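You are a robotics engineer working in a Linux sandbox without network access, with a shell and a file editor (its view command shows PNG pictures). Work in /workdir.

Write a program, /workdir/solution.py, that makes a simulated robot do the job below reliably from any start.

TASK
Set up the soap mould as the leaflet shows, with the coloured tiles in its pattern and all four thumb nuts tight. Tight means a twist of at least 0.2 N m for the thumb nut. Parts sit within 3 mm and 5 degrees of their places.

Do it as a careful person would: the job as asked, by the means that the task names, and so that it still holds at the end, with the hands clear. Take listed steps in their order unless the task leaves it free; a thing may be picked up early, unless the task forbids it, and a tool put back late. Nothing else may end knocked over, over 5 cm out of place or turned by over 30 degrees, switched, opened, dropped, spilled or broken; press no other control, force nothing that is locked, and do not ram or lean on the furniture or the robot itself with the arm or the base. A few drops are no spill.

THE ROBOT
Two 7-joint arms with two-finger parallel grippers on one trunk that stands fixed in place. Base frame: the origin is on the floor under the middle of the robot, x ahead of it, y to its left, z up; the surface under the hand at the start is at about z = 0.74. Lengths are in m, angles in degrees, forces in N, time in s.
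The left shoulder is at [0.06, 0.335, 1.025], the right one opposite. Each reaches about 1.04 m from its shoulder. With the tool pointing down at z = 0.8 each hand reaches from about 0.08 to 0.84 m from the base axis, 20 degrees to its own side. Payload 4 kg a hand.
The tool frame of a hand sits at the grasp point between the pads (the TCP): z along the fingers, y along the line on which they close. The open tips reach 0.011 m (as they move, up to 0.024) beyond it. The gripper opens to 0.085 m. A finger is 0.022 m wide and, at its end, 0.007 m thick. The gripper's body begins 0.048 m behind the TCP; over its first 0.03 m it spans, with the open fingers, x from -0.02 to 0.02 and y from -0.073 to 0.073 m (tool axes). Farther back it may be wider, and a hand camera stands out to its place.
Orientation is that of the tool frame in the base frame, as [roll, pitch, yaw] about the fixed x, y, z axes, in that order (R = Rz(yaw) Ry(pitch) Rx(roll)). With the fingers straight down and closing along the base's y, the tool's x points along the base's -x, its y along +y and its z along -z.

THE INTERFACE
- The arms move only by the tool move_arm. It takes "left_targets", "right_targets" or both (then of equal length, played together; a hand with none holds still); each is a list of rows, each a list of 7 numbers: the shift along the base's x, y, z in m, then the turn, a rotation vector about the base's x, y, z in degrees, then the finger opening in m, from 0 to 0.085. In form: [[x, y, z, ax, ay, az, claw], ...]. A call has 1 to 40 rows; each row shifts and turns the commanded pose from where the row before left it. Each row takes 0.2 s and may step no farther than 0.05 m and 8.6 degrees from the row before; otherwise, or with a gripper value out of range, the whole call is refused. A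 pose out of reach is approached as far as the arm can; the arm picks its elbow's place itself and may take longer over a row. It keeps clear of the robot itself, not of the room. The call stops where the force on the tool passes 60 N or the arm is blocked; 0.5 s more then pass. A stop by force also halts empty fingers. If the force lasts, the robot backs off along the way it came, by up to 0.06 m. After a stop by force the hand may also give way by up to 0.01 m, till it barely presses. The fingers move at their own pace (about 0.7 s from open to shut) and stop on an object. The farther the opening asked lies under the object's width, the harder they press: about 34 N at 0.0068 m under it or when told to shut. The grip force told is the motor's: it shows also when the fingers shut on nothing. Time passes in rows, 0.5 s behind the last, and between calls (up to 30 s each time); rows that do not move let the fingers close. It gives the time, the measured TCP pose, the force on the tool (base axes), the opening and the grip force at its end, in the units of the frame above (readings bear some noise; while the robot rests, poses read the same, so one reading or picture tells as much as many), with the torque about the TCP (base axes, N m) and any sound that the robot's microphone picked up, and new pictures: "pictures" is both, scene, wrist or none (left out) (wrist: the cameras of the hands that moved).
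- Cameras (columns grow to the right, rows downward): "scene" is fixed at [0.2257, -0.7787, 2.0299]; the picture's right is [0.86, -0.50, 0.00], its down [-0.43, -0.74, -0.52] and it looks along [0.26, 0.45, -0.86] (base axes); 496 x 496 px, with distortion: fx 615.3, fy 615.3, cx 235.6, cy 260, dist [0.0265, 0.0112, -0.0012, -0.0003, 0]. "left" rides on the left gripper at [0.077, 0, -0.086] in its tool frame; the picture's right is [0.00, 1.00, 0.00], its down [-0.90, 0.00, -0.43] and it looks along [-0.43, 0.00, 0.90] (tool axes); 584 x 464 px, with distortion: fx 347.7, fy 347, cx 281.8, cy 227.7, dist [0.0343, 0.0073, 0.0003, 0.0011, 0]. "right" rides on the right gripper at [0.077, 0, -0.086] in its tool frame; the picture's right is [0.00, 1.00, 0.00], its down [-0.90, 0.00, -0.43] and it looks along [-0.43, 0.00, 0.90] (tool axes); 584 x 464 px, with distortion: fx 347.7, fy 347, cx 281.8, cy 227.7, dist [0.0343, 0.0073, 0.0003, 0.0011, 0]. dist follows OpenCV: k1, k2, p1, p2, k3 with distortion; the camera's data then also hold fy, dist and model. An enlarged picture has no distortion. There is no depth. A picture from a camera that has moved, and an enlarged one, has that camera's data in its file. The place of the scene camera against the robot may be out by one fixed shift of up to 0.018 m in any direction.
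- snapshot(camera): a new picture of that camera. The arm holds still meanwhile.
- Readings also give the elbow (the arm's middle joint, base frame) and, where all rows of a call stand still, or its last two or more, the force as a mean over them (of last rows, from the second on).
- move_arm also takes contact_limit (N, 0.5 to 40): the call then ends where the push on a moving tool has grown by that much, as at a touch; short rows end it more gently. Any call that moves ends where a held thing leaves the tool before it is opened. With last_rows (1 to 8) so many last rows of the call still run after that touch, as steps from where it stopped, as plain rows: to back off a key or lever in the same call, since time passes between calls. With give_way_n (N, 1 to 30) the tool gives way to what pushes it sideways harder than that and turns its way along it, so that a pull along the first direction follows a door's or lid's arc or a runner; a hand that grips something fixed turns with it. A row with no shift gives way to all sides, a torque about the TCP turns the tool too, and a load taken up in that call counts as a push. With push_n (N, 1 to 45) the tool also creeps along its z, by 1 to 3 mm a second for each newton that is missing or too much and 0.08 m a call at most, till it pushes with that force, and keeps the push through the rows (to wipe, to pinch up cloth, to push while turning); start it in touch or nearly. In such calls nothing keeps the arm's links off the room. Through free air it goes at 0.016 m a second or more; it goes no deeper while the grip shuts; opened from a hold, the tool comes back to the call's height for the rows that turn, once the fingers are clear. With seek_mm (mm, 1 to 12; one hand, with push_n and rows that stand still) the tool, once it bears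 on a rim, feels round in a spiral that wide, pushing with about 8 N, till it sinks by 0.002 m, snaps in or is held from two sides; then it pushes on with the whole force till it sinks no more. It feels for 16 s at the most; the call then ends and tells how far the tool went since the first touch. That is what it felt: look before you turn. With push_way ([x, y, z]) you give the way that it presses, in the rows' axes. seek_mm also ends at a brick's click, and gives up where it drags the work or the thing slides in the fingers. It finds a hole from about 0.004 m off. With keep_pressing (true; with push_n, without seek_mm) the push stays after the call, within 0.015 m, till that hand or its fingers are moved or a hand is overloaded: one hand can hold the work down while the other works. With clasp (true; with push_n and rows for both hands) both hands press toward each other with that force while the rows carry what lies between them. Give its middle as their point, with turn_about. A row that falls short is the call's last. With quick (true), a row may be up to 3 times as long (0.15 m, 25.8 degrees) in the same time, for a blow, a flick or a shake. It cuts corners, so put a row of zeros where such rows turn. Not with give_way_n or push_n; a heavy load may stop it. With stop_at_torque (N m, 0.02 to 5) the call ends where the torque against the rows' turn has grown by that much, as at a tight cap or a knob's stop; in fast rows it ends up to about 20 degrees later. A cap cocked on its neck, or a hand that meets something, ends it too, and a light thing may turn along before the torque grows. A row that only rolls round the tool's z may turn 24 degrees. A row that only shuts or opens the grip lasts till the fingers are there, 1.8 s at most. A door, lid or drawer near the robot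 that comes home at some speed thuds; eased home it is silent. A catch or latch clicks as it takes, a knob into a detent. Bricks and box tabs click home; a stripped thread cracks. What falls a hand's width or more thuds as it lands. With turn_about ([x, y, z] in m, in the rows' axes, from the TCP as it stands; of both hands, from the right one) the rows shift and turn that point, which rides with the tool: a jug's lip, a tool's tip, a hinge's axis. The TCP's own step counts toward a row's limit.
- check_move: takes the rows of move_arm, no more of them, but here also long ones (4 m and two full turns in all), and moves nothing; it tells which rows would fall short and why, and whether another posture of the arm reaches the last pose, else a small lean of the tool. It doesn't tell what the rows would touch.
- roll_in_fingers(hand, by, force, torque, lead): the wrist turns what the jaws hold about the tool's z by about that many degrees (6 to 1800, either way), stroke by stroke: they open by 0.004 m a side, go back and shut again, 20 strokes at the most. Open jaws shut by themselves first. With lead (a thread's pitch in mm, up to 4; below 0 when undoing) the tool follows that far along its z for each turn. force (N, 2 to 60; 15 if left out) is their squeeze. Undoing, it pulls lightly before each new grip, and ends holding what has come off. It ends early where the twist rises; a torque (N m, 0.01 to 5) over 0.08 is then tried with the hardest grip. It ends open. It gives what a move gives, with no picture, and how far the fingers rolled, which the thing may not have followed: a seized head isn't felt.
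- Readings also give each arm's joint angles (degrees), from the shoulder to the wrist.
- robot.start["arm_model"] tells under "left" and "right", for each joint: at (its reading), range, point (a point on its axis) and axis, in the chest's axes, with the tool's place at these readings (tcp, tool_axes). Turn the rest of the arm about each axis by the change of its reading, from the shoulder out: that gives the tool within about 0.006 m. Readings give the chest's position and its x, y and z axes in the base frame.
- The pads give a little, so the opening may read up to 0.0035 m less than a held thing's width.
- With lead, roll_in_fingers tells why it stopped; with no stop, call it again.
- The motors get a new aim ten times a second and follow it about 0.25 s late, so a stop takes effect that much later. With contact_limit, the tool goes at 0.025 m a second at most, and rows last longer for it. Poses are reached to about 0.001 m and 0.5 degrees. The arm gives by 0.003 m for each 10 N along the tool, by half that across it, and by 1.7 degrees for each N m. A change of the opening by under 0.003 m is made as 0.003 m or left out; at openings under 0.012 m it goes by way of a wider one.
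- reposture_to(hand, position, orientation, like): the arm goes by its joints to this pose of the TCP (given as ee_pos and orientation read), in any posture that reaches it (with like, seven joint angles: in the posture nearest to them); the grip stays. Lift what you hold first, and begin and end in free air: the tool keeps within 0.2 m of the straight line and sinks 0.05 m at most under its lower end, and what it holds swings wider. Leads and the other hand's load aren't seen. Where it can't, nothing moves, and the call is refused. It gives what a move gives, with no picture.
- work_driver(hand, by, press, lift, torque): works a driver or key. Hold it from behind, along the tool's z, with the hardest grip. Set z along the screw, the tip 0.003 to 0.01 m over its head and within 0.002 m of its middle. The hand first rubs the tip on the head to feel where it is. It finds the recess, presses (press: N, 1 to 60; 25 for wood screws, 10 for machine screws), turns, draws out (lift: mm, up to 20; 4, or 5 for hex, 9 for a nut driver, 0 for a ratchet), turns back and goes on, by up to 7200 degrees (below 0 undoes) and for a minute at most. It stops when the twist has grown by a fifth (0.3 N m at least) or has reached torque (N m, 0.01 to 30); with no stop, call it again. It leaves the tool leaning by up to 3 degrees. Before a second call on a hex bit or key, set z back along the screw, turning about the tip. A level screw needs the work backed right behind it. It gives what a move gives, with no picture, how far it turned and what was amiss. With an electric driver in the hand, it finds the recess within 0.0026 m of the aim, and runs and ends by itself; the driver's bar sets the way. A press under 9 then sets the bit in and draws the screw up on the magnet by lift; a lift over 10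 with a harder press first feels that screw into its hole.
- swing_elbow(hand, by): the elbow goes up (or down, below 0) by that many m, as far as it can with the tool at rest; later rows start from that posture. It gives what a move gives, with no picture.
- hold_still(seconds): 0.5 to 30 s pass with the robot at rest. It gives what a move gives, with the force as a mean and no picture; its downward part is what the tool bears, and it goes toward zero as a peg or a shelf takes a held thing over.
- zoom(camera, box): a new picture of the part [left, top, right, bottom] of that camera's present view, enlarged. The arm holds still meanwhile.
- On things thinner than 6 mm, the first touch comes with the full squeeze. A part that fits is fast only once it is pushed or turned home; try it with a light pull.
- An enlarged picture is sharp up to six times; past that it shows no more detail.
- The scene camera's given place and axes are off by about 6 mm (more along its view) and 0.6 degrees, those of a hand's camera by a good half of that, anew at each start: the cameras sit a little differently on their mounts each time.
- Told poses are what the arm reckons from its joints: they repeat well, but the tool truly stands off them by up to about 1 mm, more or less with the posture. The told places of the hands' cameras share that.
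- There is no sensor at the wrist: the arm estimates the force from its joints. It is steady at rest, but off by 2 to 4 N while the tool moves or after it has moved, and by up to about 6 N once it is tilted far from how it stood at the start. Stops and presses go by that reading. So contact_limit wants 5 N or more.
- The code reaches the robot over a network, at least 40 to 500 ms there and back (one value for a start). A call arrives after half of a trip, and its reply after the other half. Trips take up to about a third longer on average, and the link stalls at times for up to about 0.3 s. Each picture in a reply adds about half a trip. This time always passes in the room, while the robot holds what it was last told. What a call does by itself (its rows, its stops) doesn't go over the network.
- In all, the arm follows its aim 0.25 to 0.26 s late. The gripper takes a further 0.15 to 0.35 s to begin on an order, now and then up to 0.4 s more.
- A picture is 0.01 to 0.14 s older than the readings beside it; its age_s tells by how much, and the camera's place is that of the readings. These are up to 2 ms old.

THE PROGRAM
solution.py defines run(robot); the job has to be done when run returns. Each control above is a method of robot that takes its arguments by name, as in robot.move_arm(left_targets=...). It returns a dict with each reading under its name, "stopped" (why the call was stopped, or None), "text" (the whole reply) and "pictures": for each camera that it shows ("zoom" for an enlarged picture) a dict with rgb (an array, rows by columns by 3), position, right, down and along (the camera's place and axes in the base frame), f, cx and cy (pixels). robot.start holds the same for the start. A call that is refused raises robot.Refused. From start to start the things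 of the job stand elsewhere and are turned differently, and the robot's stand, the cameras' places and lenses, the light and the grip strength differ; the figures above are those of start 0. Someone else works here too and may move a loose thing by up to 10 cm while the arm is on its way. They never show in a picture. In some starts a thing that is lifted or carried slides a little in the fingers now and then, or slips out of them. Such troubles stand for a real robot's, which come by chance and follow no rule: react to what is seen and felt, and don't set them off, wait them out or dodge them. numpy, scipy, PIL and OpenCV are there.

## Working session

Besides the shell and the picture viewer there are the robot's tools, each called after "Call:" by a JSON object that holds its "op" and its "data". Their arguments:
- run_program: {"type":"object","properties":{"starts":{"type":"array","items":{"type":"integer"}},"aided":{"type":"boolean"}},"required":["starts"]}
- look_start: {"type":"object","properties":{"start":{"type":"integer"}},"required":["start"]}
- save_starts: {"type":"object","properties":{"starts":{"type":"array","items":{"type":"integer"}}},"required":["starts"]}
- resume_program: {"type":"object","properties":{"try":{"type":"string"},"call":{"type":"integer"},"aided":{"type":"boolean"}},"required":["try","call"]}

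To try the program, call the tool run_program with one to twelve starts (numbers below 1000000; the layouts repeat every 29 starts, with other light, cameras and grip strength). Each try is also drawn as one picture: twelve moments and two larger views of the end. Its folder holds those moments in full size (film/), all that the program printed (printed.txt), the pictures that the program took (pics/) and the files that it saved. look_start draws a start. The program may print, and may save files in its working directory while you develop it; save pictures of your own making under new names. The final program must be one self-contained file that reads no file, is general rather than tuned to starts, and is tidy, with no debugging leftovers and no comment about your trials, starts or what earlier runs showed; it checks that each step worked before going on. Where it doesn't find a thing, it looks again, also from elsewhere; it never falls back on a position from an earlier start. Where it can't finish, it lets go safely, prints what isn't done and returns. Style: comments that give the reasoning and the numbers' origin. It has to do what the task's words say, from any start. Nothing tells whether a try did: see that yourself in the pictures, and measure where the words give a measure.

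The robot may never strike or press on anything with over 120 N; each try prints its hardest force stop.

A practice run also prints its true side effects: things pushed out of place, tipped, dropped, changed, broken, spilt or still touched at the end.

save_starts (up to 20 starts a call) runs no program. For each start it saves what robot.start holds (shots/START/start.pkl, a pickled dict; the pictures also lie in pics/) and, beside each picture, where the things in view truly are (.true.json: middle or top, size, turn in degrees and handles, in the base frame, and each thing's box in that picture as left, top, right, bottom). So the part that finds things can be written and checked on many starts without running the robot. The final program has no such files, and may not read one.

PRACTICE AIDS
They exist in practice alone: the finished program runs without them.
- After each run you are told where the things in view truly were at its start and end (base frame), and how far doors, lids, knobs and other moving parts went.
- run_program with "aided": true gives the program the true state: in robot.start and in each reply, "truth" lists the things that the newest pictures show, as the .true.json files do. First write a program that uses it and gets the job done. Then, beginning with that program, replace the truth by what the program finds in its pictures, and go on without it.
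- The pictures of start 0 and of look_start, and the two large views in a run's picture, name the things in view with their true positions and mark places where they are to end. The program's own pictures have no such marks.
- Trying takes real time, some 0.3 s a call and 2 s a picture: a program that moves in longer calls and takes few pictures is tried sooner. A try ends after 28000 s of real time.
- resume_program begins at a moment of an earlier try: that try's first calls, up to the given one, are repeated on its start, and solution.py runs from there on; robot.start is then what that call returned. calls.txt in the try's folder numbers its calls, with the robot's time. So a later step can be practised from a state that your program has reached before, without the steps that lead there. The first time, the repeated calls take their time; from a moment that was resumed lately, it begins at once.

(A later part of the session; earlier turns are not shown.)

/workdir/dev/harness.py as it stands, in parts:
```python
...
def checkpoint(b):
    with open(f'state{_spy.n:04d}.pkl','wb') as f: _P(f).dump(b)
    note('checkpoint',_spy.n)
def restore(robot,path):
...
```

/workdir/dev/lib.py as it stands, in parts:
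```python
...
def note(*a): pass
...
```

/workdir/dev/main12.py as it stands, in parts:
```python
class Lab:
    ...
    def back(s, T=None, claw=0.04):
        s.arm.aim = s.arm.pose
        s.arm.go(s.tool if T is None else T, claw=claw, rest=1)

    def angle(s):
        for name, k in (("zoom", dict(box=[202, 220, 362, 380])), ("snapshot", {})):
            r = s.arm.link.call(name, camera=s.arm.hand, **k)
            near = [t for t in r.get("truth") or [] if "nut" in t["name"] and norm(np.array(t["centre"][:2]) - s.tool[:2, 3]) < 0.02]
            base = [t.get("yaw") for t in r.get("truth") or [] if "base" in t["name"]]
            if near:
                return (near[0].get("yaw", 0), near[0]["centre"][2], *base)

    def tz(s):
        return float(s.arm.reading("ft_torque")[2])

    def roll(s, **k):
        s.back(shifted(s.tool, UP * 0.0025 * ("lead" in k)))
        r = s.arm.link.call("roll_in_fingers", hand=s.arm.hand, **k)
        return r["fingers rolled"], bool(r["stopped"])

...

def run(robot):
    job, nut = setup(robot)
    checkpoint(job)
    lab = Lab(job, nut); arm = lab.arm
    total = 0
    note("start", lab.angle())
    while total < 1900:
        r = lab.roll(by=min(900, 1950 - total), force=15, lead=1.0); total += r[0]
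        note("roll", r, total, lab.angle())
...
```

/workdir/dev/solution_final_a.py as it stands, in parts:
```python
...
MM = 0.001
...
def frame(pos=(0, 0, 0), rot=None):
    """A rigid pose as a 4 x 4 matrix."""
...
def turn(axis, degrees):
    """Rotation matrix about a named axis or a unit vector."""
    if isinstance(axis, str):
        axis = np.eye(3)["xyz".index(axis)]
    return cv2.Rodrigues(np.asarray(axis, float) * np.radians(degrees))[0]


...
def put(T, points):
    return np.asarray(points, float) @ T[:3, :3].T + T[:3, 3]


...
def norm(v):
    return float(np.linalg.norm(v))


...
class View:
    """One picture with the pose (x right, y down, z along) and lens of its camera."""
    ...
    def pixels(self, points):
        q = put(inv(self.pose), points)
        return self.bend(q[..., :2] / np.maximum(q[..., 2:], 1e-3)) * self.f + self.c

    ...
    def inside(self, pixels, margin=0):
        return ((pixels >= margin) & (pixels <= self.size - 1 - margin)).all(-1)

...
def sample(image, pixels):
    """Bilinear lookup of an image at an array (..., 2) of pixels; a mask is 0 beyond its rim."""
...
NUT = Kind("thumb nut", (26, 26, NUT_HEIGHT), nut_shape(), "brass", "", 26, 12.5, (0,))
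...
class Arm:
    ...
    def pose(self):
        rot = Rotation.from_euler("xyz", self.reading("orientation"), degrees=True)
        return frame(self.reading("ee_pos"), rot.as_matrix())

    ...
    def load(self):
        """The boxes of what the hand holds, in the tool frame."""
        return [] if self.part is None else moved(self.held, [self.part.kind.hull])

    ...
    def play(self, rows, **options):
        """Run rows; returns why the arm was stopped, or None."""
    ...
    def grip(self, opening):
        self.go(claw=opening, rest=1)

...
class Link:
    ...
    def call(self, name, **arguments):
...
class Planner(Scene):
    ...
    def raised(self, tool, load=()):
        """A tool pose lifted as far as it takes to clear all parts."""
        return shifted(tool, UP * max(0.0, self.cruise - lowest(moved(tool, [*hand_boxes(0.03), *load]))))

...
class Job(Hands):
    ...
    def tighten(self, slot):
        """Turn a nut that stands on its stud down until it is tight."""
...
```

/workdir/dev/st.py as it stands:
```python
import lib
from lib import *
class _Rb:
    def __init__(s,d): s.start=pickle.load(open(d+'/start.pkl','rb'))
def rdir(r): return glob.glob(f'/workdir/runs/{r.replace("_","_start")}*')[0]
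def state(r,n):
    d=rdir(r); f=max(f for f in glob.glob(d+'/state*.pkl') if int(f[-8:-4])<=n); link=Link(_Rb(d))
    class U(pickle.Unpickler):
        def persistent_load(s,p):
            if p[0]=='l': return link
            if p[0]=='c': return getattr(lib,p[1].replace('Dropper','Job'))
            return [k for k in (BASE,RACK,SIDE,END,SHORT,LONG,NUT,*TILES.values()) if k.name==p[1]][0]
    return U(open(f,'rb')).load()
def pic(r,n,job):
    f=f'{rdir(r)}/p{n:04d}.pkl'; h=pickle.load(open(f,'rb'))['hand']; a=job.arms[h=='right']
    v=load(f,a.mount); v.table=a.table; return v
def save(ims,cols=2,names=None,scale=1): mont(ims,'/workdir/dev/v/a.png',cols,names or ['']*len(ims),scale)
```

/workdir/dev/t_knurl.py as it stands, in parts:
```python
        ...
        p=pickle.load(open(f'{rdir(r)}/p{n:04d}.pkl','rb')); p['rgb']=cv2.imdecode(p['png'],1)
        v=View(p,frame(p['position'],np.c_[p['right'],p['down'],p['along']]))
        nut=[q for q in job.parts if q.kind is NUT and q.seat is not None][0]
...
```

Call:
{"op": "run_program", "data": {"starts": [220,202,200], "aided": true}}

```text
start 220: the program ran to its end; ended at 818 s after 493 calls; force stops 0; side effects: none; picture: runs/042_start220/film.png
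truly, at the start (base frame, m): soap mould base middle [0.623, 0.023, 0.772], turned 87.0 degrees; mould tile middle [0.755, -0.291, 0.749], turned 26.0 degrees; mould tile middle [0.737, -0.158, 0.749], turned -89.0 degrees; mould tile middle [0.637, -0.514, 0.749], turned -141.0 degrees; mould tile middle [0.784, 0.119, 0.749], turned -141.0 degrees; mould tile middle [0.599, -0.368, 0.749], turned -161.0 degrees; mould tile middle [0.467, 0.128, 0.749], turned 39.0 degrees; mould tile middle [0.5, -0.447, 0.749], turned -44.0 degrees; mould tile middle [0.848, -0.375, 0.749], turned 111.0 degrees; grooved side middle [0.544, 0.448, 0.76], turned 94.0 degrees; grooved side middle [0.455, 0.336, 0.76], turned 81.0 degrees; end board middle [0.815, 0.448, 0.745], turned -87.0 degrees; end board middle [0.734, 0.488, 0.76], turned 83.0 degrees; short divider middle [0.757, 0.308, 0.768], turned 4.0 degrees; short divider middle [0.76, 0.266, 0.768], turned 4.0 degrees; short divider middle [0.763, 0.224, 0.768], turned 4.0 degrees
truly, at the end (base frame, m): soap mould base middle [0.622, 0.022, 0.772], turned 87.0 degrees; mould tile middle [0.755, -0.291, 0.749], turned 26.0 degrees; mould tile middle [0.737, -0.158, 0.749], turned -89.0 degrees; mould tile middle [0.637, -0.514, 0.749], turned -141.0 degrees; mould tile middle [0.784, 0.119, 0.749], turned -141.0 degrees; mould tile middle [0.599, -0.368, 0.749], turned -161.0 degrees; mould tile middle [0.467, 0.128, 0.749], turned 39.0 degrees; mould tile middle [0.5, -0.447, 0.749], turned -44.0 degrees; mould tile middle [0.848, -0.375, 0.749], turned 111.0 degrees; grooved side middle [0.544, 0.448, 0.76], turned 94.0 degrees; grooved side middle [0.552, 0.026, 0.775], turned 87.0 degrees; end board middle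 [0.815, 0.448, 0.745], turned -87.0 degrees; end board middle [0.734, 0.488, 0.76], turned 83.0 degrees; short divider middle [0.757, 0.308, 0.768], turned 4.0 degrees; short divider middle [0.76, 0.266, 0.768], turned 4.0 degrees; short divider middle [0.763, 0.224, 0.768], turned 4.0 degrees

start 202: the program ran to its end; ended at 847 s after 498 calls; force stops 0; side effects: none; picture: runs/042_start202/film.png
truly, at the start (base frame, m): soap mould base middle [0.71, -0.053, 0.772], turned -85.0 degrees; mould tile middle [0.947, -0.513, 0.749], turned 136.0 degrees; mould tile middle [0.657, -0.337, 0.749], turned -92.0 degrees; mould tile middle [0.535, -0.312, 0.749], turned 158.0 degrees; mould tile middle [0.743, -0.513, 0.749], turned -43.0 degrees; mould tile middle [0.866, -0.358, 0.749], turned -163.0 degrees; mould tile middle [0.609, -0.254, 0.749], turned -157.0 degrees; mould tile middle [0.56, -0.473, 0.749], turned -91.0 degrees; mould tile middle [0.555, -0.106, 0.749], turned -25.0 degrees; grooved side middle [0.572, 0.292, 0.76], turned -98.0 degrees; grooved side middle [0.5, 0.292, 0.76], turned 89.0 degrees; end board middle [0.763, 0.318, 0.768], turned -96.0 degrees; end board middle [0.874, 0.015, 0.76], turned -10.0 degrees; short divider middle [0.754, 0.233, 0.768], turned -6.0 degrees; short divider middle [0.75, 0.191, 0.768], turned -6.0 degrees; short divider middle [0.746, 0.149, 0.768], turned -6.0 degrees
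truly, at the end (base frame, m): soap mould base middle [0.707, -0.043, 0.772], turned -85.0 degrees; mould tile middle [0.947, -0.513, 0.749], turned 136.0 degrees; mould tile middle [0.535, -0.312, 0.749], turned 158.0 degrees; mould tile middle [0.743, -0.513, 0.749], turned -43.0 degrees; mould tile middle [0.866, -0.358, 0.749], turned -163.0 degrees; mould tile middle [0.609, -0.254, 0.749], turned -157.0 degrees; mould tile middle [0.555, -0.106, 0.749], turned -25.0 degrees; grooved side middle [0.572, 0.292, 0.76], turned -98.0 degrees; grooved side middle [0.637, -0.049, 0.775], turned 95.0 degrees; end board middle [0.763, 0.318, 0.768], turned -96.0 degrees; end board middle [0.874, 0.015, 0.76], turned -10.0 degrees; short divider middle [0.754, 0.233, 0.768], turned -6.0 degrees; short divider middle [0.75, 0.191, 0.768], turned -6.0 degrees; short divider middle [0.746, 0.149, 0.768], turned -6.0 degrees; long divider middle [0.659, 0.242, 0.768], turned -96.0 degrees; thumb nut middle [0.596, -0.549, 0.747], turned 63.0 degrees

start 200: the program ran to its end; ended at 960 s after 499 calls; force stops 0; side effects: none; picture: runs/042_start200/film.png
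truly, at the start (base frame, m): soap mould base middle [0.46, 0.049, 0.772], turned 172.0 degrees; mould tile middle [0.602, -0.113, 0.749], turned 107.0 degrees; mould tile middle [0.26, -0.392, 0.749], turned -90.0 degrees; mould tile middle [0.588, -0.316, 0.749], turned -108.0 degrees; mould tile middle [0.316, -0.25, 0.749], turned 136.0 degrees; mould tile middle [0.429, -0.239, 0.749], turned -57.0 degrees; mould tile middle [0.477, -0.112, 0.749], turned -90.0 degrees; mould tile middle [0.282, -0.141, 0.749], turned -170.0 degrees; mould tile middle [0.374, -0.12, 0.749], turned -109.0 degrees; grooved side middle [0.278, 0.174, 0.76], turned -89.0 degrees; grooved side middle [0.343, 0.395, 0.76], turned -95.0 degrees; end board middle [0.505, 0.485, 0.764], turned 146.0 degrees; end board middle [0.541, 0.38, 0.768], turned -75.0 degrees; short divider middle [0.551, 0.339, 0.768], turned 15.0 degrees; short divider middle [0.562, 0.298, 0.768], turned 15.0 degrees; short divider middle [0.573, 0.258, 0.768], turned 15.0 degrees
truly, at the end (base frame, m): soap mould base middle [0.446, 0.063, 0.772], turned 164.0 degrees; mould tile middle [0.26, -0.392, 0.749], turned -90.0 degrees; mould tile middle [0.588, -0.316, 0.749], turned -108.0 degrees; mould tile middle [0.316, -0.25, 0.749], turned 136.0 degrees; mould tile middle [0.429, -0.239, 0.749], turned -57.0 degrees; mould tile middle [0.282, -0.141, 0.749], turned -170.0 degrees; mould tile middle [0.374, -0.12, 0.749], turned -109.0 degrees; grooved side middle [0.427, -0.005, 0.775], turned 164.0 degrees; grooved side middle [0.343, 0.395, 0.76], turned -95.0 degrees; end board middle [0.505, 0.485, 0.764], turned 146.0 degrees; end board middle [0.541, 0.38, 0.768], turned -75.0 degrees;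 short divider middle [0.551, 0.339, 0.768], turned 15.0 degrees; short divider middle [0.573, 0.258, 0.768], turned 15.0 degrees; long divider middle [0.459, 0.315, 0.768], turned -75.0 degrees; thumb nut middle [0.393, -0.473, 0.747], turned 100.0 degrees; thumb nut middle [0.32, 0.023, 0.802], turned -31.0 degrees
```

```bash
cd /workdir && dev/fin; for s in 220 202 200; do echo == $s; grep -E "# (start|roll|light|steps|std|fast|vfast|impact|press|checkp|TROUBLE)" runs/042_start$s/calls.log | sed 's/, 0\.802//g; s/\.0\b//g' | cut -c1-520; done
```

```text
== 220
   # checkpoint 53
   # start None
   # roll (900, False) 900 None
   # roll (900, False) 1800 None
   # roll (150, False) 1950 None
   # checkpoint 70
   # light (30, False) None
   # light (30, False) None
   # light (30, False) None
   # light (30, False) None
   # light (30, False) None
   # light (30, False) None
   # light (30, False) None
   # light (30, False) None
   # light (30, False) None
   # light (30, False) None
   # light (30, False) None
   # light (30, False) None
   # light (30, False) None
   # light (30, False) None
   # steps 0.04 1 mean 0.029 sd 0.081 [0.05, 0.08, 0.03, 0.02, 0.01, 0.1, 0.16, 0.16, 0.2, 0.19, 0.1, 0.02, 0.05, -0.03, 0.05, 0.03, 0.04, 0.05, 0.13, 0.08, 0.07, 0.05, 0, -0.03, 0.02, 0.07, 0.03, 0.04, 0.09, 0.02, -0.03, 0, -0.04, -0.09, -0.14, -0.11, -0.1, -0.11, -0.04, 0] [] None
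   # steps 0 1 mean 0.116 sd 0.073 [0.22, 0.12, 0.01, 0.04, 0.01, 0.02, 0.03, 0.06, 0.12, 0.11, 0.1, 0.16, 0.14, 0.13, 0.26, 0.2, 0.14, 0.09, 0.16, 0.19, 0.21, 0.24, 0.23, 0.2, 0.15, 0.2, 0.17, 0.19, 0.07, 0.07, 0.08, 0.06, -0.03, 0.01, 0.05, 0.07, 0, 0.1, 0.14, 0.14] [None, None, None, None, None, None, None, None, None, None] None
   # steps 0 1 mean 0.159 sd 0.104 [0.06, 0.09, 0.06, 0.03, 0.16, 0.19, 0.17, 0.15, 0.19, 0.16, 0.23, 0.2, 0.17, 0.17, 0.25, 0.33, 0.34, 0.27, 0.33, 0.25, 0.17, 0.24, 0.2, 0.26, 0.31, 0.23, 0.2, 0.13, 0.09, 0.12, 0.06, 0.08, 0.1, 0.13, 0.06, 0.02, 0.02, -0.07, -0.09, 0.04] [None, None, None, None, None] None
   # steps 0 1 mean 0.109 sd 0.078 [0.07, 0.06, 0.09, 0.05, 0.1, 0.1, 0.1, -0.02, 0.07, 0.11, 0.05, -0.08, 0, -0.02, 0.03, 0.09, 0.15, 0.12, 0.22, 0.17, 0.13, 0.17, 0.15, 0.15, 0.24, 0.19, 0.11, 0.2, 0.19, 0.21, 0.24, 0.19, 0.11, 0.17, 0.14, 0.1, 0.04, 0.01, 0, 0.06] [None, None, None, None, None] None
   # checkpoint 346
   # std [(0.14, None), (-0.01, None), (0.11, None), (0.02, None), (-0.06, None)]
   # fast [(0.29, None), (0.16, None), (0.23, None), (0.16, None)]
   # vfast [(-0.03, None), (0.08, None), (-0.03, None), (-0.02, None)]
   # roll60 [((60, False), None), ((60, False), None), ((60, False), None)]
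   # checkpoint 436
   # impact [None, None, None, None]
   # press [None, None, None, None]
== 202
   # checkpoint 57
   # start None
   # roll (840, False) 840 None
   # roll (840, False) 1680 None
   # roll (270, False) 1950 None
   # checkpoint 75
   # light (30, False) None
   # light (30, False) None
   # light (30, False) None
   # light (30, False) None
   # light (30, False) None
   # light (30, False) None
   # light (29, False) None
   # light (30, False) None
   # light (30, False) None
   # light (13, True) None
   # light (30, False) None
   # light (30, False) None
   # light (30, False) None
   # light (30, False) None
   # steps 0.04 1 mean 0.082 sd 0.08 [0, 0.1, 0.13, 0.12, 0.06, 0.02, 0.02, 0.04, 0.04, 0.13, 0.15, 0.1, 0.04, 0.13, 0.17, 0.08, 0.09, 0.07, 0.03, 0, 0.01, 0.06, 0.13, 0.05, -0.05, 0.12, -0.06, 0.05, 0.03, 0.12, 0.18, 0.14, 0.11, 0, -0.03, 0.12, 0.14, 0.32, 0.29, 0.01] [] None
   # steps 0 1 mean 0.176 sd 0.118 [0.2, 0.27, 0.32, 0.25, 0.33, 0.26, 0.16, 0.28, 0.23, 0.12, 0.11, 0.13, 0.05, 0.21, 0.13, 0.02, 0.09, 0.08, 0.06, -0.01, -0.09, 0.08, 0.28, 0.29, 0.34, 0.15, 0.09, 0.17, 0.08, 0.14, 0.09, 0.23, 0.11, 0.12, 0.16, 0.25, 0.37, 0.41, 0.45, 0.28] [None, None, None, None, None, None, None, None, None, None] None
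   # steps 0 1 mean 0.261 sd 0.128 [0.14, 0.24, 0.17, 0.25, 0.25, 0.4, 0.4, 0.16, 0.29, 0.42, 0.33, 0.58, 0.4, 0.31, 0.34, 0.33, 0.41, 0.41, 0.29, 0.18, 0.4, 0.23, 0.12, 0.21, 0.23, 0.06, 0.16, 0.12, -0.11, 0.13, 0.13, 0.14, 0.13, 0.18, 0.25, 0.26, 0.3, 0.32, 0.35, 0.31] [None, None, None, None, None] None
   # steps 0 1 mean 0.167 sd 0.112 [0.16, -0.03, 0.13, 0.06, -0.03, -0.05, 0.11, 0.23, 0.2, 0.25, 0.22, 0.38, 0.46, 0.27, 0.17, 0.1, 0.04, 0.11, 0.12, 0.22, 0.31, 0.3, 0.27, 0.23, 0.22, 0.12, 0.18, 0.18, 0.26, 0.06, 0.05, 0.19, 0.17, 0.07, 0.01, 0.04, 0.1, 0.07, 0.18, 0.32] [None, None, None, None, None] None
   # checkpoint 351
   # std [(-0.15, None), (0.09, None), (-0.02, None), (-0.16, None), (0, None)]
   # fast [(0.19, None), (0.08, None), (0.01, None), (0.13, None)]
   # vfast [(0.06, None), (0.08, None), (0.39, None), (0.09, None)]
   # roll60 [((60, False), None), ((60, False), None), ((60, False), None)]
   # checkpoint 441
   # impact [None, None, None, None]
   # press [None, None, None, None]
== 200
   # checkpoint 58
   # start None
   # roll (900, False) 900 None
   # roll (900, False) 1800 None
   # roll (150, False) 1950 None
   # checkpoint 76
   # light (30, False) None
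   # light (30, False) None
   # light (30, False) None
   # light (30, False) None
   # light (30, False) None
   # light (30, False) None
   # light (30, False) None
   # light (29, True) None
   # light (12, True) None
   # light (12, True) None
   # light (12, True) None
   # light (12, True) None
   # light (29, True) None
   # light (18, True) None
   # steps 0.04 1 mean -0.115 sd 0.064 [-0.21, -0.2, -0.22, -0.15, -0.21, -0.16, -0.2, -0.12, -0.11, -0.14, -0.1, -0.12, -0.03, -0.11, -0.15, -0.12, -0.2, -0.24, -0.15, -0.15, -0.09, -0.13, -0.06, 0.03, 0.02, -0.03, -0.02, -0.07, -0.14, -0.15, -0.19, -0.14, -0.11, -0.17, -0.05, -0.15, -0.06, -0.08, -0.19, -0.03] [] None
   # steps 0 1 mean 0.172 sd 0.148 [0.04, 0.04, -0.02, -0.11, -0.06, -0.06, 0.06, 0.05, 0.07, 0.12, 0.15, 0.27, 0.27, 0.28, 0.33, 0.46, 0.52, 0.36, 0.25, 0.29, 0.28, 0.31, 0.31, 0.32, 0.22, 0.15, 0.25, 0.26, 0.28, -0.04, 0.18, 0.17, 0.11, 0.08, 0.06, 0.1, 0.06, -0.02, 0.01, 0.03] [None, None, None, None, None, None, None, None, None, None] None
   # steps 0 1 mean 0.122 sd 0.131 [0.21, 0.17, 0.1, 0.11, 0.07, -0.02, 0.03, 0.03, -0.04, -0.04, -0.05, -0.1, 0.05, 0.03, -0.06, -0.05, 0, 0.11, 0.27, 0.43, 0.41, 0.23, 0.28, 0.28, 0.34, 0.07, 0.17, 0.16, 0.2, 0.09, 0.26, 0.1, 0.18, 0.19, 0.17, 0.21, 0.17, 0.14, 0.09, 0.02] [None, None, None, None, None] None
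   # steps 0 1 mean 0.198 sd 0.129 [0.25, 0.23, 0.23, 0.23, 0.33, 0.19, 0.28, 0.1, 0.15, 0.12, 0.18, 0.12, 0.14, 0.05, 0.06, 0.05, 0.01, 0.02, -0.09, 0.02, -0.03, 0.16, 0.25, 0.28, 0.22, 0.37, 0.26, 0.24, 0.4, 0.27, 0.2, 0.39, 0.26, 0.47, 0.36, 0.31, 0.3, 0.14, 0.28, 0.22] [None, None, None, None, None] None
   # checkpoint 352
   # std [(0.42, None), (0.08, None), (0.44, None), (0.13, None), (0.54, None)]
   # fast [(0.33, None), (0.22, None), (0.25, None), (0.13, None)]
   # vfast [(0.42, None), (0.34, None), (0.44, None), (0.5, None)]
   # roll60 [((60, False), None), ((30, True), None), ((0, True), None)]
   # checkpoint 442
   # impact [None, None, None, None]
   # press [None, None, None, None]
```

```bash
cd /workdir/dev && python - <<'EOF'
from st import *
r='042_220'
L=[l.split() for l in open(rdir(r)+'/calls.log') if l[0].isdigit()]
ns=[int(l[0]) for l in L if l[2] in('zoom','snapshot') and int(l[0])>53]
ims=[]
for n in ns[1:3]+ns[60:62]+ns[-2:]:
    p=pickle.load(open(f'{rdir(r)}/p{n:04d}.pkl','rb'))
    print(n,[(t['name'],t.get('centre'),t.get('yaw')) for t in p['r'].get('truth') or []])
    ims.append(cv2.resize(cv2.imdecode(p['png'],1),(400,400)))
save(ims,3)
EOF
```

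```text
57 [('soap mould base', [0.623, 0.023, 0.772], 87.0), ('mould tile', [0.755, -0.291, 0.749], 26.0), ('mould tile', [0.737, -0.158, 0.749], -89.0), ('mould tile', [0.637, -0.514, 0.749], -141.0), ('mould tile', [0.784, 0.119, 0.749], -141.0), ('mould tile', [0.599, -0.368, 0.749], -161.0), ('mould tile', [0.467, 0.128, 0.749], 39.0), ('mould tile', [0.5, -0.447, 0.749], -44.0), ('mould tile', [0.848, -0.375, 0.749], 111.0), ('grooved side', [0.544, 0.448, 0.76], 94.0), ('grooved side', [0.553, 0.026, 0.775], 87.0), ('end board', [0.815, 0.448, 0.745], -87.0), ('end board', [0.734, 0.488, 0.76], 83.0), ('short divider', [0.757, 0.308, 0.768], 4.0), ('short divider', [0.76, 0.266, 0.768], 4.0), ('short divider', [0.763, 0.224, 0.768], 4.0)]
58 [('soap mould base', [0.623, 0.023, 0.772], 87.0), ('mould tile', [0.755, -0.291, 0.749], 26.0), ('mould tile', [0.737, -0.158, 0.749], -89.0), ('mould tile', [0.637, -0.514, 0.749], -141.0), ('mould tile', [0.784, 0.119, 0.749], -141.0), ('mould tile', [0.599, -0.368, 0.749], -161.0), ('mould tile', [0.467, 0.128, 0.749], 39.0), ('mould tile', [0.5, -0.447, 0.749], -44.0), ('mould tile', [0.848, -0.375, 0.749], 111.0), ('grooved side', [0.544, 0.448, 0.76], 94.0), ('grooved side', [0.553, 0.026, 0.775], 87.0), ('end board', [0.815, 0.448, 0.745], -87.0), ('end board', [0.734, 0.488, 0.76], 83.0), ('short divider', [0.757, 0.308, 0.768], 4.0), ('short divider', [0.76, 0.266, 0.768], 4.0), ('short divider', [0.763, 0.224, 0.768], 4.0)]
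236 [('soap mould base', [0.623, 0.022, 0.772], 87.0), ('mould tile', [0.755, -0.291, 0.749], 26.0), ('mould tile', [0.737, -0.158, 0.749], -89.0), ('mould tile', [0.637, -0.514, 0.749], -141.0), ('mould tile', [0.784, 0.119, 0.749], -141.0), ('mould tile', [0.599, -0.368, 0.749], -161.0), ('mould tile', [0.467, 0.128, 0.749], 39.0), ('mould tile', [0.5, -0.447, 0.749], -44.0), ('mould tile', [0.848, -0.375, 0.749], 111.0), ('grooved side', [0.544, 0.448, 0.76], 94.0), ('grooved side', [0.552, 0.026, 0.775], 87.0), ('end board', [0.815, 0.448, 0.745], -87.0), ('end board', [0.734, 0.488, 0.76], 83.0), ('short divider', [0.757, 0.308, 0.768], 4.0), ('short divider', [0.76, 0.266, 0.768], 4.0), ('short divider', [0.763, 0.224, 0.768], 4.0)]
247 [('soap mould base', [0.623, 0.022, 0.772], 87.0), ('mould tile', [0.755, -0.291, 0.749], 26.0), ('mould tile', [0.737, -0.158, 0.749], -89.0), ('mould tile', [0.637, -0.514, 0.749], -141.0), ('mould tile', [0.784, 0.119, 0.749], -141.0), ('mould tile', [0.599, -0.368, 0.749], -161.0), ('mould tile', [0.467, 0.128, 0.749], 39.0), ('mould tile', [0.5, -0.447, 0.749], -44.0), ('mould tile', [0.848, -0.375, 0.749], 111.0), ('grooved side', [0.544, 0.448, 0.76], 94.0), ('grooved side', [0.552, 0.026, 0.775], 87.0), ('end board', [0.815, 0.448, 0.745], -87.0), ('end board', [0.734, 0.488, 0.76], 83.0), ('short divider', [0.757, 0.308, 0.768], 4.0), ('short divider', [0.76, 0.266, 0.768], 4.0), ('short divider', [0.763, 0.224, 0.768], 4.0)]
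491 [('soap mould base', [0.622, 0.022, 0.772], 87.0), ('mould tile', [0.755, -0.291, 0.749], 26.0), ('mould tile', [0.737, -0.158, 0.749], -89.0), ('mould tile', [0.637, -0.514, 0.749], -141.0), ('mould tile', [0.784, 0.119, 0.749], -141.0), ('mould tile', [0.599, -0.368, 0.749], -161.0), ('mould tile', [0.467, 0.128, 0.749], 39.0), ('mould tile', [0.5, -0.447, 0.749], -44.0), ('mould tile', [0.848, -0.375, 0.749], 111.0), ('grooved side', [0.544, 0.448, 0.76], 94.0), ('grooved side', [0.552, 0.026, 0.775], 87.0), ('end board', [0.815, 0.448, 0.745], -87.0), ('end board', [0.734, 0.488, 0.76], 83.0), ('short divider', [0.757, 0.308, 0.768], 4.0), ('short divider', [0.76, 0.266, 0.768], 4.0), ('short divider', [0.763, 0.224, 0.768], 4.0)]
492 [('soap mould base', [0.622, 0.022, 0.772], 87.0), ('mould tile', [0.755, -0.291, 0.749], 26.0), ('mould tile', [0.737, -0.158, 0.749], -89.0), ('mould tile', [0.637, -0.514, 0.749], -141.0), ('mould tile', [0.784, 0.119, 0.749], -141.0), ('mould tile', [0.599, -0.368, 0.749], -161.0), ('mould tile', [0.467, 0.128, 0.749], 39.0), ('mould tile', [0.5, -0.447, 0.749], -44.0), ('mould tile', [0.848, -0.375, 0.749], 111.0), ('grooved side', [0.544, 0.448, 0.76], 94.0), ('grooved side', [0.552, 0.026, 0.775], 87.0), ('end board', [0.815, 0.448, 0.745], -87.0), ('end board', [0.734, 0.488, 0.76], 83.0), ('short divider', [0.757, 0.308, 0.768], 4.0), ('short divider', [0.76, 0.266, 0.768], 4.0), ('short divider', [0.763, 0.224, 0.768], 4.0)]
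```

View /workdir/dev/v/a.png

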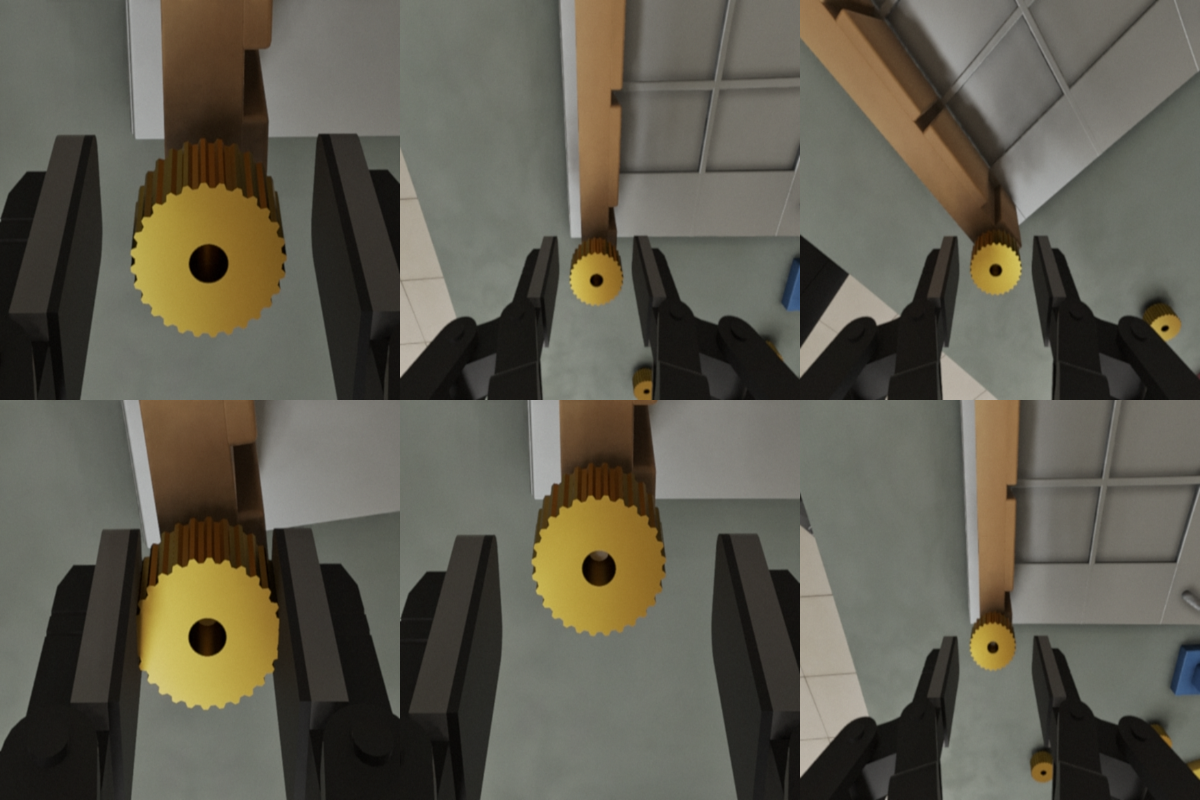

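```bash
cd /workdir/dev && cat > knurl2.py <<'EOF'
from st import *
def phase(v,T):
    xs=np.arange(-30,30,.1); X,Y=np.meshgrid(xs,xs); px=v.pixels(put(T,np.stack([X,Y,15+0*X],-1)*MM))
    im=sample(v.rgb,px); G=cv2.GaussianBlur(np.log(im+25).sum(2),(0,0),1.5)
    hole=(np.hypot(X,Y)<4.6)*1.0; inner=np.hypot(X,Y)<3.3; ker=np.where(inner,-1/inner.sum(),hole/(hole.sum()-inner.sum()))[250:350,250:350]
    c=cv2.filter2D(G,-1,ker.astype(np.float32))[150:450,150:450]; cy,cx=np.array(np.unravel_index(c.argmax(),c.shape))+150
    a=np.arange(1120)*np.pi/560; b=None
    C=cv2.GaussianBlur(im[...,0]-im[...,2],(0,0),1.5)
    for dx in range(-8,9,2):
      for dy in range(-8,9,2):
        for R in range(116,138,2):
            F=np.fft.rfft(sample(C,np.c_[cx+dx+R*np.cos(a),cy+dy+R*np.sin(a)]))[28]
            if b is None or abs(F)>b[0]: b=abs(F),np.degrees(np.angle(F))/28,R
    return b[1]   # grows when the nut turns clockwise (tightens)
def ref(v,T):
    xs=np.arange(-60,60,.15); X,Y=np.meshgrid(xs,xs); px=v.pixels(put(T,np.stack([X,Y,0*X],-1)*MM))
    im=sample(v.rgb,px); im2=cv2.GaussianBlur(np.log(im+25).sum(2),(0,0),3); gy,gx=np.gradient(im2)
    dark=cv2.dilate(np.uint8((im.max(2)<95)&(np.ptp(im,axis=2)<25)),np.ones((25,25)))>0
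    m=(np.hypot(gx,gy)>0.015)&v.inside(px,10)&~dark&(np.hypot(X,Y)>22)
    ang=((np.degrees(np.arctan2(gy,gx))+45)%90-45)[m]
    if len(ang)<50: return np.nan
    h,e=np.histogram(ang,90,(-45,45)); c=e[h.argmax()]+.5
    return -float(np.median(ang[np.abs(ang-c)<3]))
r=sys.argv[1]; job=None; out=[]
for l in open(rdir(r)+'/calls.log'):
    if l[0].isdigit() and ' zoom ' in l:
        n=int(l.split()[0]); job=job or state(sys.argv[2] if len(sys.argv)>2 else r,int(sys.argv[3]) if len(sys.argv)>3 else n)
        p=pickle.load(open(f'{rdir(r)}/p{n:04d}.pkl','rb')); p['rgb']=cv2.imdecode(p['png'],1)
        v=View(p,frame(p['position'],np.c_[p['right'],p['down'],p['along']]))
        T=[q for q in job.parts if q.kind is NUT and q.seat is not None][0].pose
        f,b=phase(v,T),ref(v,T); out.append('%.1f(%.1f)'%(f%(360/28),b))
    elif l.startswith('   #') and out and l.split()[1] not in('settle','base','checkpoint'):
        print(l.split()[1],' '.join(out),flush=True); out=[]
EOF
export OMP_NUM_THREADS=1; (python knurl2.py 042_220 > /tmp/k1 2>&1 & python knurl2.py 042_202 > /tmp/k2 2>&1; wait; python knurl2.py 042_200 > /tmp/k3 2>&1); for k in 1 2 3; do echo; tr '\n' '|' < /tmp/k$k | sed 's/|light//g; s/|/\n/g'; done
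```

```text
start 9.2(-0.3)
roll 9.2(-1.5)
roll 10.4(-2.5)
roll 6.0(15.6) 10.3(43.5) 1.7(-26.4) 5.8(40.5) 10.2(-25.5) 1.8(41.6) 6.2(-25.5) 10.1(0.3) 4.7(-36.8) 5.0(-21.3) 5.5(-27.5) 5.8(-42.9) 6.1(-42.2) 6.4(-40.5) 6.7(42.2)
steps 6.7(1.5)
steps 6.7(-0.3) 6.8(0.2) 7.2(-0.4) 8.1(43.1) 8.7(-43.1) 9.1(-18.5) 9.3(2.5) 9.3(-25.5) 9.3(1.5) 9.4(2.4) 9.3(0.5)
steps 9.4(-0.4) 10.2(43.3) 11.3(0.8) 11.7(0.6) 11.7(2.5) 11.6(5.3)
steps 11.7(0.3) 11.8(2.3) 0.3(-0.5) 0.7(0.8) 0.6(2.4) 0.7(5.4)
std 0.8(-6.6) 1.0(-0.3) 1.2(-1.6) 1.4(-1.7) 1.6(-11.4)
fast 1.6(1.3) 1.8(5.2) 1.9(0.6) 2.1(1.7)
vfast 2.0(1.5) 2.1(0.5) 2.2(3.3) 2.2(0.5)
roll60 2.4(1.4) 2.5(2.3) 2.6(2.5)
impact 2.8(0.7) 3.0(-0.2) 3.2(2.4) 3.4(3.2)
press 3.5(6.2) 5.0(11.5) 5.6(12.8) 6.1(12.6)

start 6.7(40.4)
roll 11.9(0.1)
roll 6.8(0.2)
roll 8.2(-0.6) 12.4(0.5) 3.8(0.5) 8.5(3.3) 12.8(0.6) 4.2(1.1) 8.5(0.5) 12.4(-1.1) 2.0(0.7) 2.3(0.5) 3.4(-10.4) 3.7(0.4) 4.0(1.3) 4.2(0.7) 4.4(1.2)
steps 4.4(2.4)
steps 4.7(4.5) 5.2(-1.7) 5.9(3.5) 6.2(-2.3) 6.4(-0.8) 6.4(8.6) 6.2(0.7) 6.2(0.6) 6.6(1.8) 7.2(-0.0) 7.1(1.4)
steps 7.8(-41.4) 9.4(1.5) 10.0(0.6) 10.0(1.2) 10.5(1.4) 10.7(1.6)
steps 10.6(5.5) 11.6(1.6) 12.0(1.2) 11.9(-0.4) 12.0(0.4) 12.0(0.6)
std 12.2(1.5) 12.3(1.4) 12.5(1.5) 12.7(2.4) 12.8(2.3)
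fast 12.8(-0.5) 0.3(0.5) 0.4(1.6) 0.4(2.4)
vfast 0.5(1.5) 0.6(-2.4) 0.7(-4.3) 0.8(-1.5)
roll60 0.9(-1.4) 1.0(0.4) 1.2(-0.4)
impact 1.4(-0.5) 1.5(-1.4) 1.7(-0.3) 1.6(0.3)
press 0.2(-28.3) 10.9(-20.3) 9.6(-40.2) 7.5(8.5)

start 11.7(1.3)
roll 1.1(-0.9)
roll 4.4(-1.5)
roll 0.4(-2.4) 4.8(1.3) 9.3(0.7) 0.8(3.1) 5.0(0.4) 9.4(-1.5) 0.9(0.2) 5.1(1.4) 5.4(-2.6) 1.8(-0.5) 1.4(-0.6) 4.7(1.8) 3.4(0.5) 5.6(-0.5) 2.9(1.5)
steps 2.8(-1.7)
steps 2.9(-0.8) 2.9(2.2) 3.7(0.4) 5.1(0.4) 6.7(0.7) 7.7(2.5) 8.6(1.2) 9.0(0.4) 9.7(-0.8) 9.6(0.4) 9.7(1.6)
steps 10.2(1.4) 10.3(0.4) 12.1(0.6) 0.8(0.6) 1.4(-1.1) 1.4(0.6)
steps 2.7(0.4) 2.8(2.4) 3.3(3.1) 5.4(1.1) 6.5(1.5) 6.5(-2.6)
std 7.4(-0.3) 8.2(-2.5) 8.9(-0.7) 9.9(0.6) 10.6(5.4)
fast 10.9(-0.5) 11.5(-1.3) 11.6(-2.4) 11.9(-1.5)
vfast 12.6(-3.6) 0.3(1.6) 1.3(0.7) 2.3(1.3)
roll60 4.5(2.5) 2.4(4.4) 1.0(6.0)
impact 9.9(-37.4) 9.7(-33.8) 10.0(-40.2) 9.1(-34.5)
press 1.9(8.1) 0.9(7.5) 2.2(7.5) 7.4(6.7)
```

```bash
cd /workdir
python - <<'EOF'
s=open('dev/main12.py').read()
s=s[:s.index('def run(robot)')]+'''def resumed(robot):
    jobs = [restore(robot, f"/workdir/runs/042_start{a}/state{b:04d}.pkl") for a, b in ((220, 70), (202, 75), (200, 76))]
    job = min(jobs, key=lambda j: sum(norm(a.aim[:3, 3] - a.pose[:3, 3]) for a in j.arms))
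    return job, [s for s in job.slots if s.kind is NUT and s.part][0]


def run(robot):
    job, nut = resumed(robot)
    lab = Lab(job, nut); arm = lab.arm
    zoom = lambda: arm.link.call("zoom", camera=arm.hand, box=[202, 220, 362, 380])
    def track(name, d, n, start):
        lab.back(lab.tool @ frame(rot=turn("z", start))); zoom(); arm.grip(0.0); zoom(); out = []; w = []
        for k in range(n):
            arm.play([[0, 0, 0, 0, 0, -d, 0.0]]); out.append(lab.tz()); w.append(round(arm.opening * 1e4 - 250)); zoom()
        arm.grip(0.04)
        note(name, out, w, lab.tz())
    note("roll", lab.roll(by=170, force=15, lead=1.0))
    track("in", 3, 42, -60)
    track("out", -3, 24, 30)
    lab.back(job.raised(lab.tool))
    try: job.tighten(nut)
    except Trouble as t: note("TROUBLE", t)
    checkpoint(job)
    lab = Lab(job, nut); arm = lab.arm
    track("undo", -3, 40, 60)
    lab.back(job.raised(lab.tool))
'''
open('dev/main13.py','w').write(s)
EOF
dev/mk dev/main13.py; for s in 200:76 220:70; do r=runs/042_start${s%:*}; grep "^${s#*:} " $r/calls.log | cut -c1-60;  grep "^${s#*:} " $r/calls.txt; done
```

```text
76 t=279.6 snapshot {'camera': 'left'} -> [0.3405, -0.0074, 
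76 280.2 s snapshot
70 t=255.5 snapshot {'camera': 'right'} -> [0.5457, -0.0842,
70 255.7 s snapshot
```

Call:
{"op": "resume_program", "data": {"try": "042_start200", "call": 76}}

```text
start 200: the program ran to its end; ended at 556 s after 277 calls; force stops 0; side effects: none; picture: runs/043_start200/film.png
truly, at the start (base frame, m): soap mould base middle [0.46, 0.049, 0.772], turned 172.0 degrees; mould tile middle [0.602, -0.113, 0.749], turned 107.0 degrees; mould tile middle [0.26, -0.392, 0.749], turned -90.0 degrees; mould tile middle [0.588, -0.316, 0.749], turned -108.0 degrees; mould tile middle [0.316, -0.25, 0.749], turned 136.0 degrees; mould tile middle [0.429, -0.239, 0.749], turned -57.0 degrees; mould tile middle [0.477, -0.112, 0.749], turned -90.0 degrees; mould tile middle [0.282, -0.141, 0.749], turned -170.0 degrees; mould tile middle [0.374, -0.12, 0.749], turned -109.0 degrees; grooved side middle [0.278, 0.174, 0.76], turned -89.0 degrees; grooved side middle [0.343, 0.395, 0.76], turned -95.0 degrees; end board middle [0.505, 0.485, 0.764], turned 146.0 degrees; end board middle [0.541, 0.38, 0.768], turned -75.0 degrees; short divider middle [0.551, 0.339, 0.768], turned 15.0 degrees; short divider middle [0.562, 0.298, 0.768], turned 15.0 degrees; short divider middle [0.573, 0.258, 0.768], turned 15.0 degrees
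truly, at the end (base frame, m): soap mould base middle [0.459, 0.049, 0.772], turned 172.0 degrees; mould tile middle [0.26, -0.392, 0.749], turned -90.0 degrees; mould tile middle [0.588, -0.316, 0.749], turned -108.0 degrees; mould tile middle [0.316, -0.25, 0.749], turned 136.0 degrees; mould tile middle [0.429, -0.239, 0.749], turned -57.0 degrees; mould tile middle [0.282, -0.141, 0.749], turned -170.0 degrees; mould tile middle [0.374, -0.12, 0.749], turned -109.0 degrees; grooved side middle [0.45, -0.021, 0.775], turned 172.0 degrees; grooved side middle [0.343, 0.395, 0.76], turned -95.0 degrees; end board middle [0.505, 0.485, 0.764], turned 146.0 degrees; end board middle [0.541, 0.38, 0.768], turned -75.0 degrees; short divider middle [0.551, 0.339, 0.768], turned 15.0 degrees; short divider middle [0.573, 0.258, 0.768], turned 15.0 degrees; long divider middle [0.459, 0.315, 0.768], turned -75.0 degrees; thumb nut middle [0.393, -0.473, 0.747], turned 100.0 degrees; thumb nut middle [0.34, -0.008, 0.803], turned 95.0 degrees
```

Call:
{"op": "resume_program", "data": {"try": "042_start220", "call": 70}}

```text
start 220: the program ran to its end; ended at 538 s after 279 calls; force stops 0; side effects: none; picture: runs/044_start220/film.png
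truly, at the start (base frame, m): soap mould base middle [0.623, 0.023, 0.772], turned 87.0 degrees; mould tile middle [0.755, -0.291, 0.749], turned 26.0 degrees; mould tile middle [0.737, -0.158, 0.749], turned -89.0 degrees; mould tile middle [0.637, -0.514, 0.749], turned -141.0 degrees; mould tile middle [0.784, 0.119, 0.749], turned -141.0 degrees; mould tile middle [0.599, -0.368, 0.749], turned -161.0 degrees; mould tile middle [0.467, 0.128, 0.749], turned 39.0 degrees; mould tile middle [0.5, -0.447, 0.749], turned -44.0 degrees; mould tile middle [0.848, -0.375, 0.749], turned 111.0 degrees; grooved side middle [0.544, 0.448, 0.76], turned 94.0 degrees; grooved side middle [0.455, 0.336, 0.76], turned 81.0 degrees; end board middle [0.815, 0.448, 0.745], turned -87.0 degrees; end board middle [0.734, 0.488, 0.76], turned 83.0 degrees; short divider middle [0.757, 0.308, 0.768], turned 4.0 degrees; short divider middle [0.76, 0.266, 0.768], turned 4.0 degrees; short divider middle [0.763, 0.224, 0.768], turned 4.0 degrees
truly, at the end (base frame, m): soap mould base middle [0.623, 0.022, 0.772], turned 87.0 degrees; mould tile middle [0.755, -0.291, 0.749], turned 26.0 degrees; mould tile middle [0.737, -0.158, 0.749], turned -89.0 degrees; mould tile middle [0.637, -0.514, 0.749], turned -141.0 degrees; mould tile middle [0.784, 0.119, 0.749], turned -141.0 degrees; mould tile middle [0.599, -0.368, 0.749], turned -161.0 degrees; mould tile middle [0.467, 0.128, 0.749], turned 39.0 degrees; mould tile middle [0.5, -0.447, 0.749], turned -44.0 degrees; mould tile middle [0.848, -0.375, 0.749], turned 111.0 degrees; grooved side middle [0.544, 0.448, 0.76], turned 94.0 degrees; grooved side middle [0.552, 0.026, 0.775], turned 87.0 degrees; end board middle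 [0.815, 0.448, 0.745], turned -87.0 degrees; end board middle [0.734, 0.488, 0.76], turned 83.0 degrees; short divider middle [0.757, 0.308, 0.768], turned 4.0 degrees; short divider middle [0.76, 0.266, 0.768], turned 4.0 degrees; short divider middle [0.763, 0.224, 0.768], turned 4.0 degrees
```

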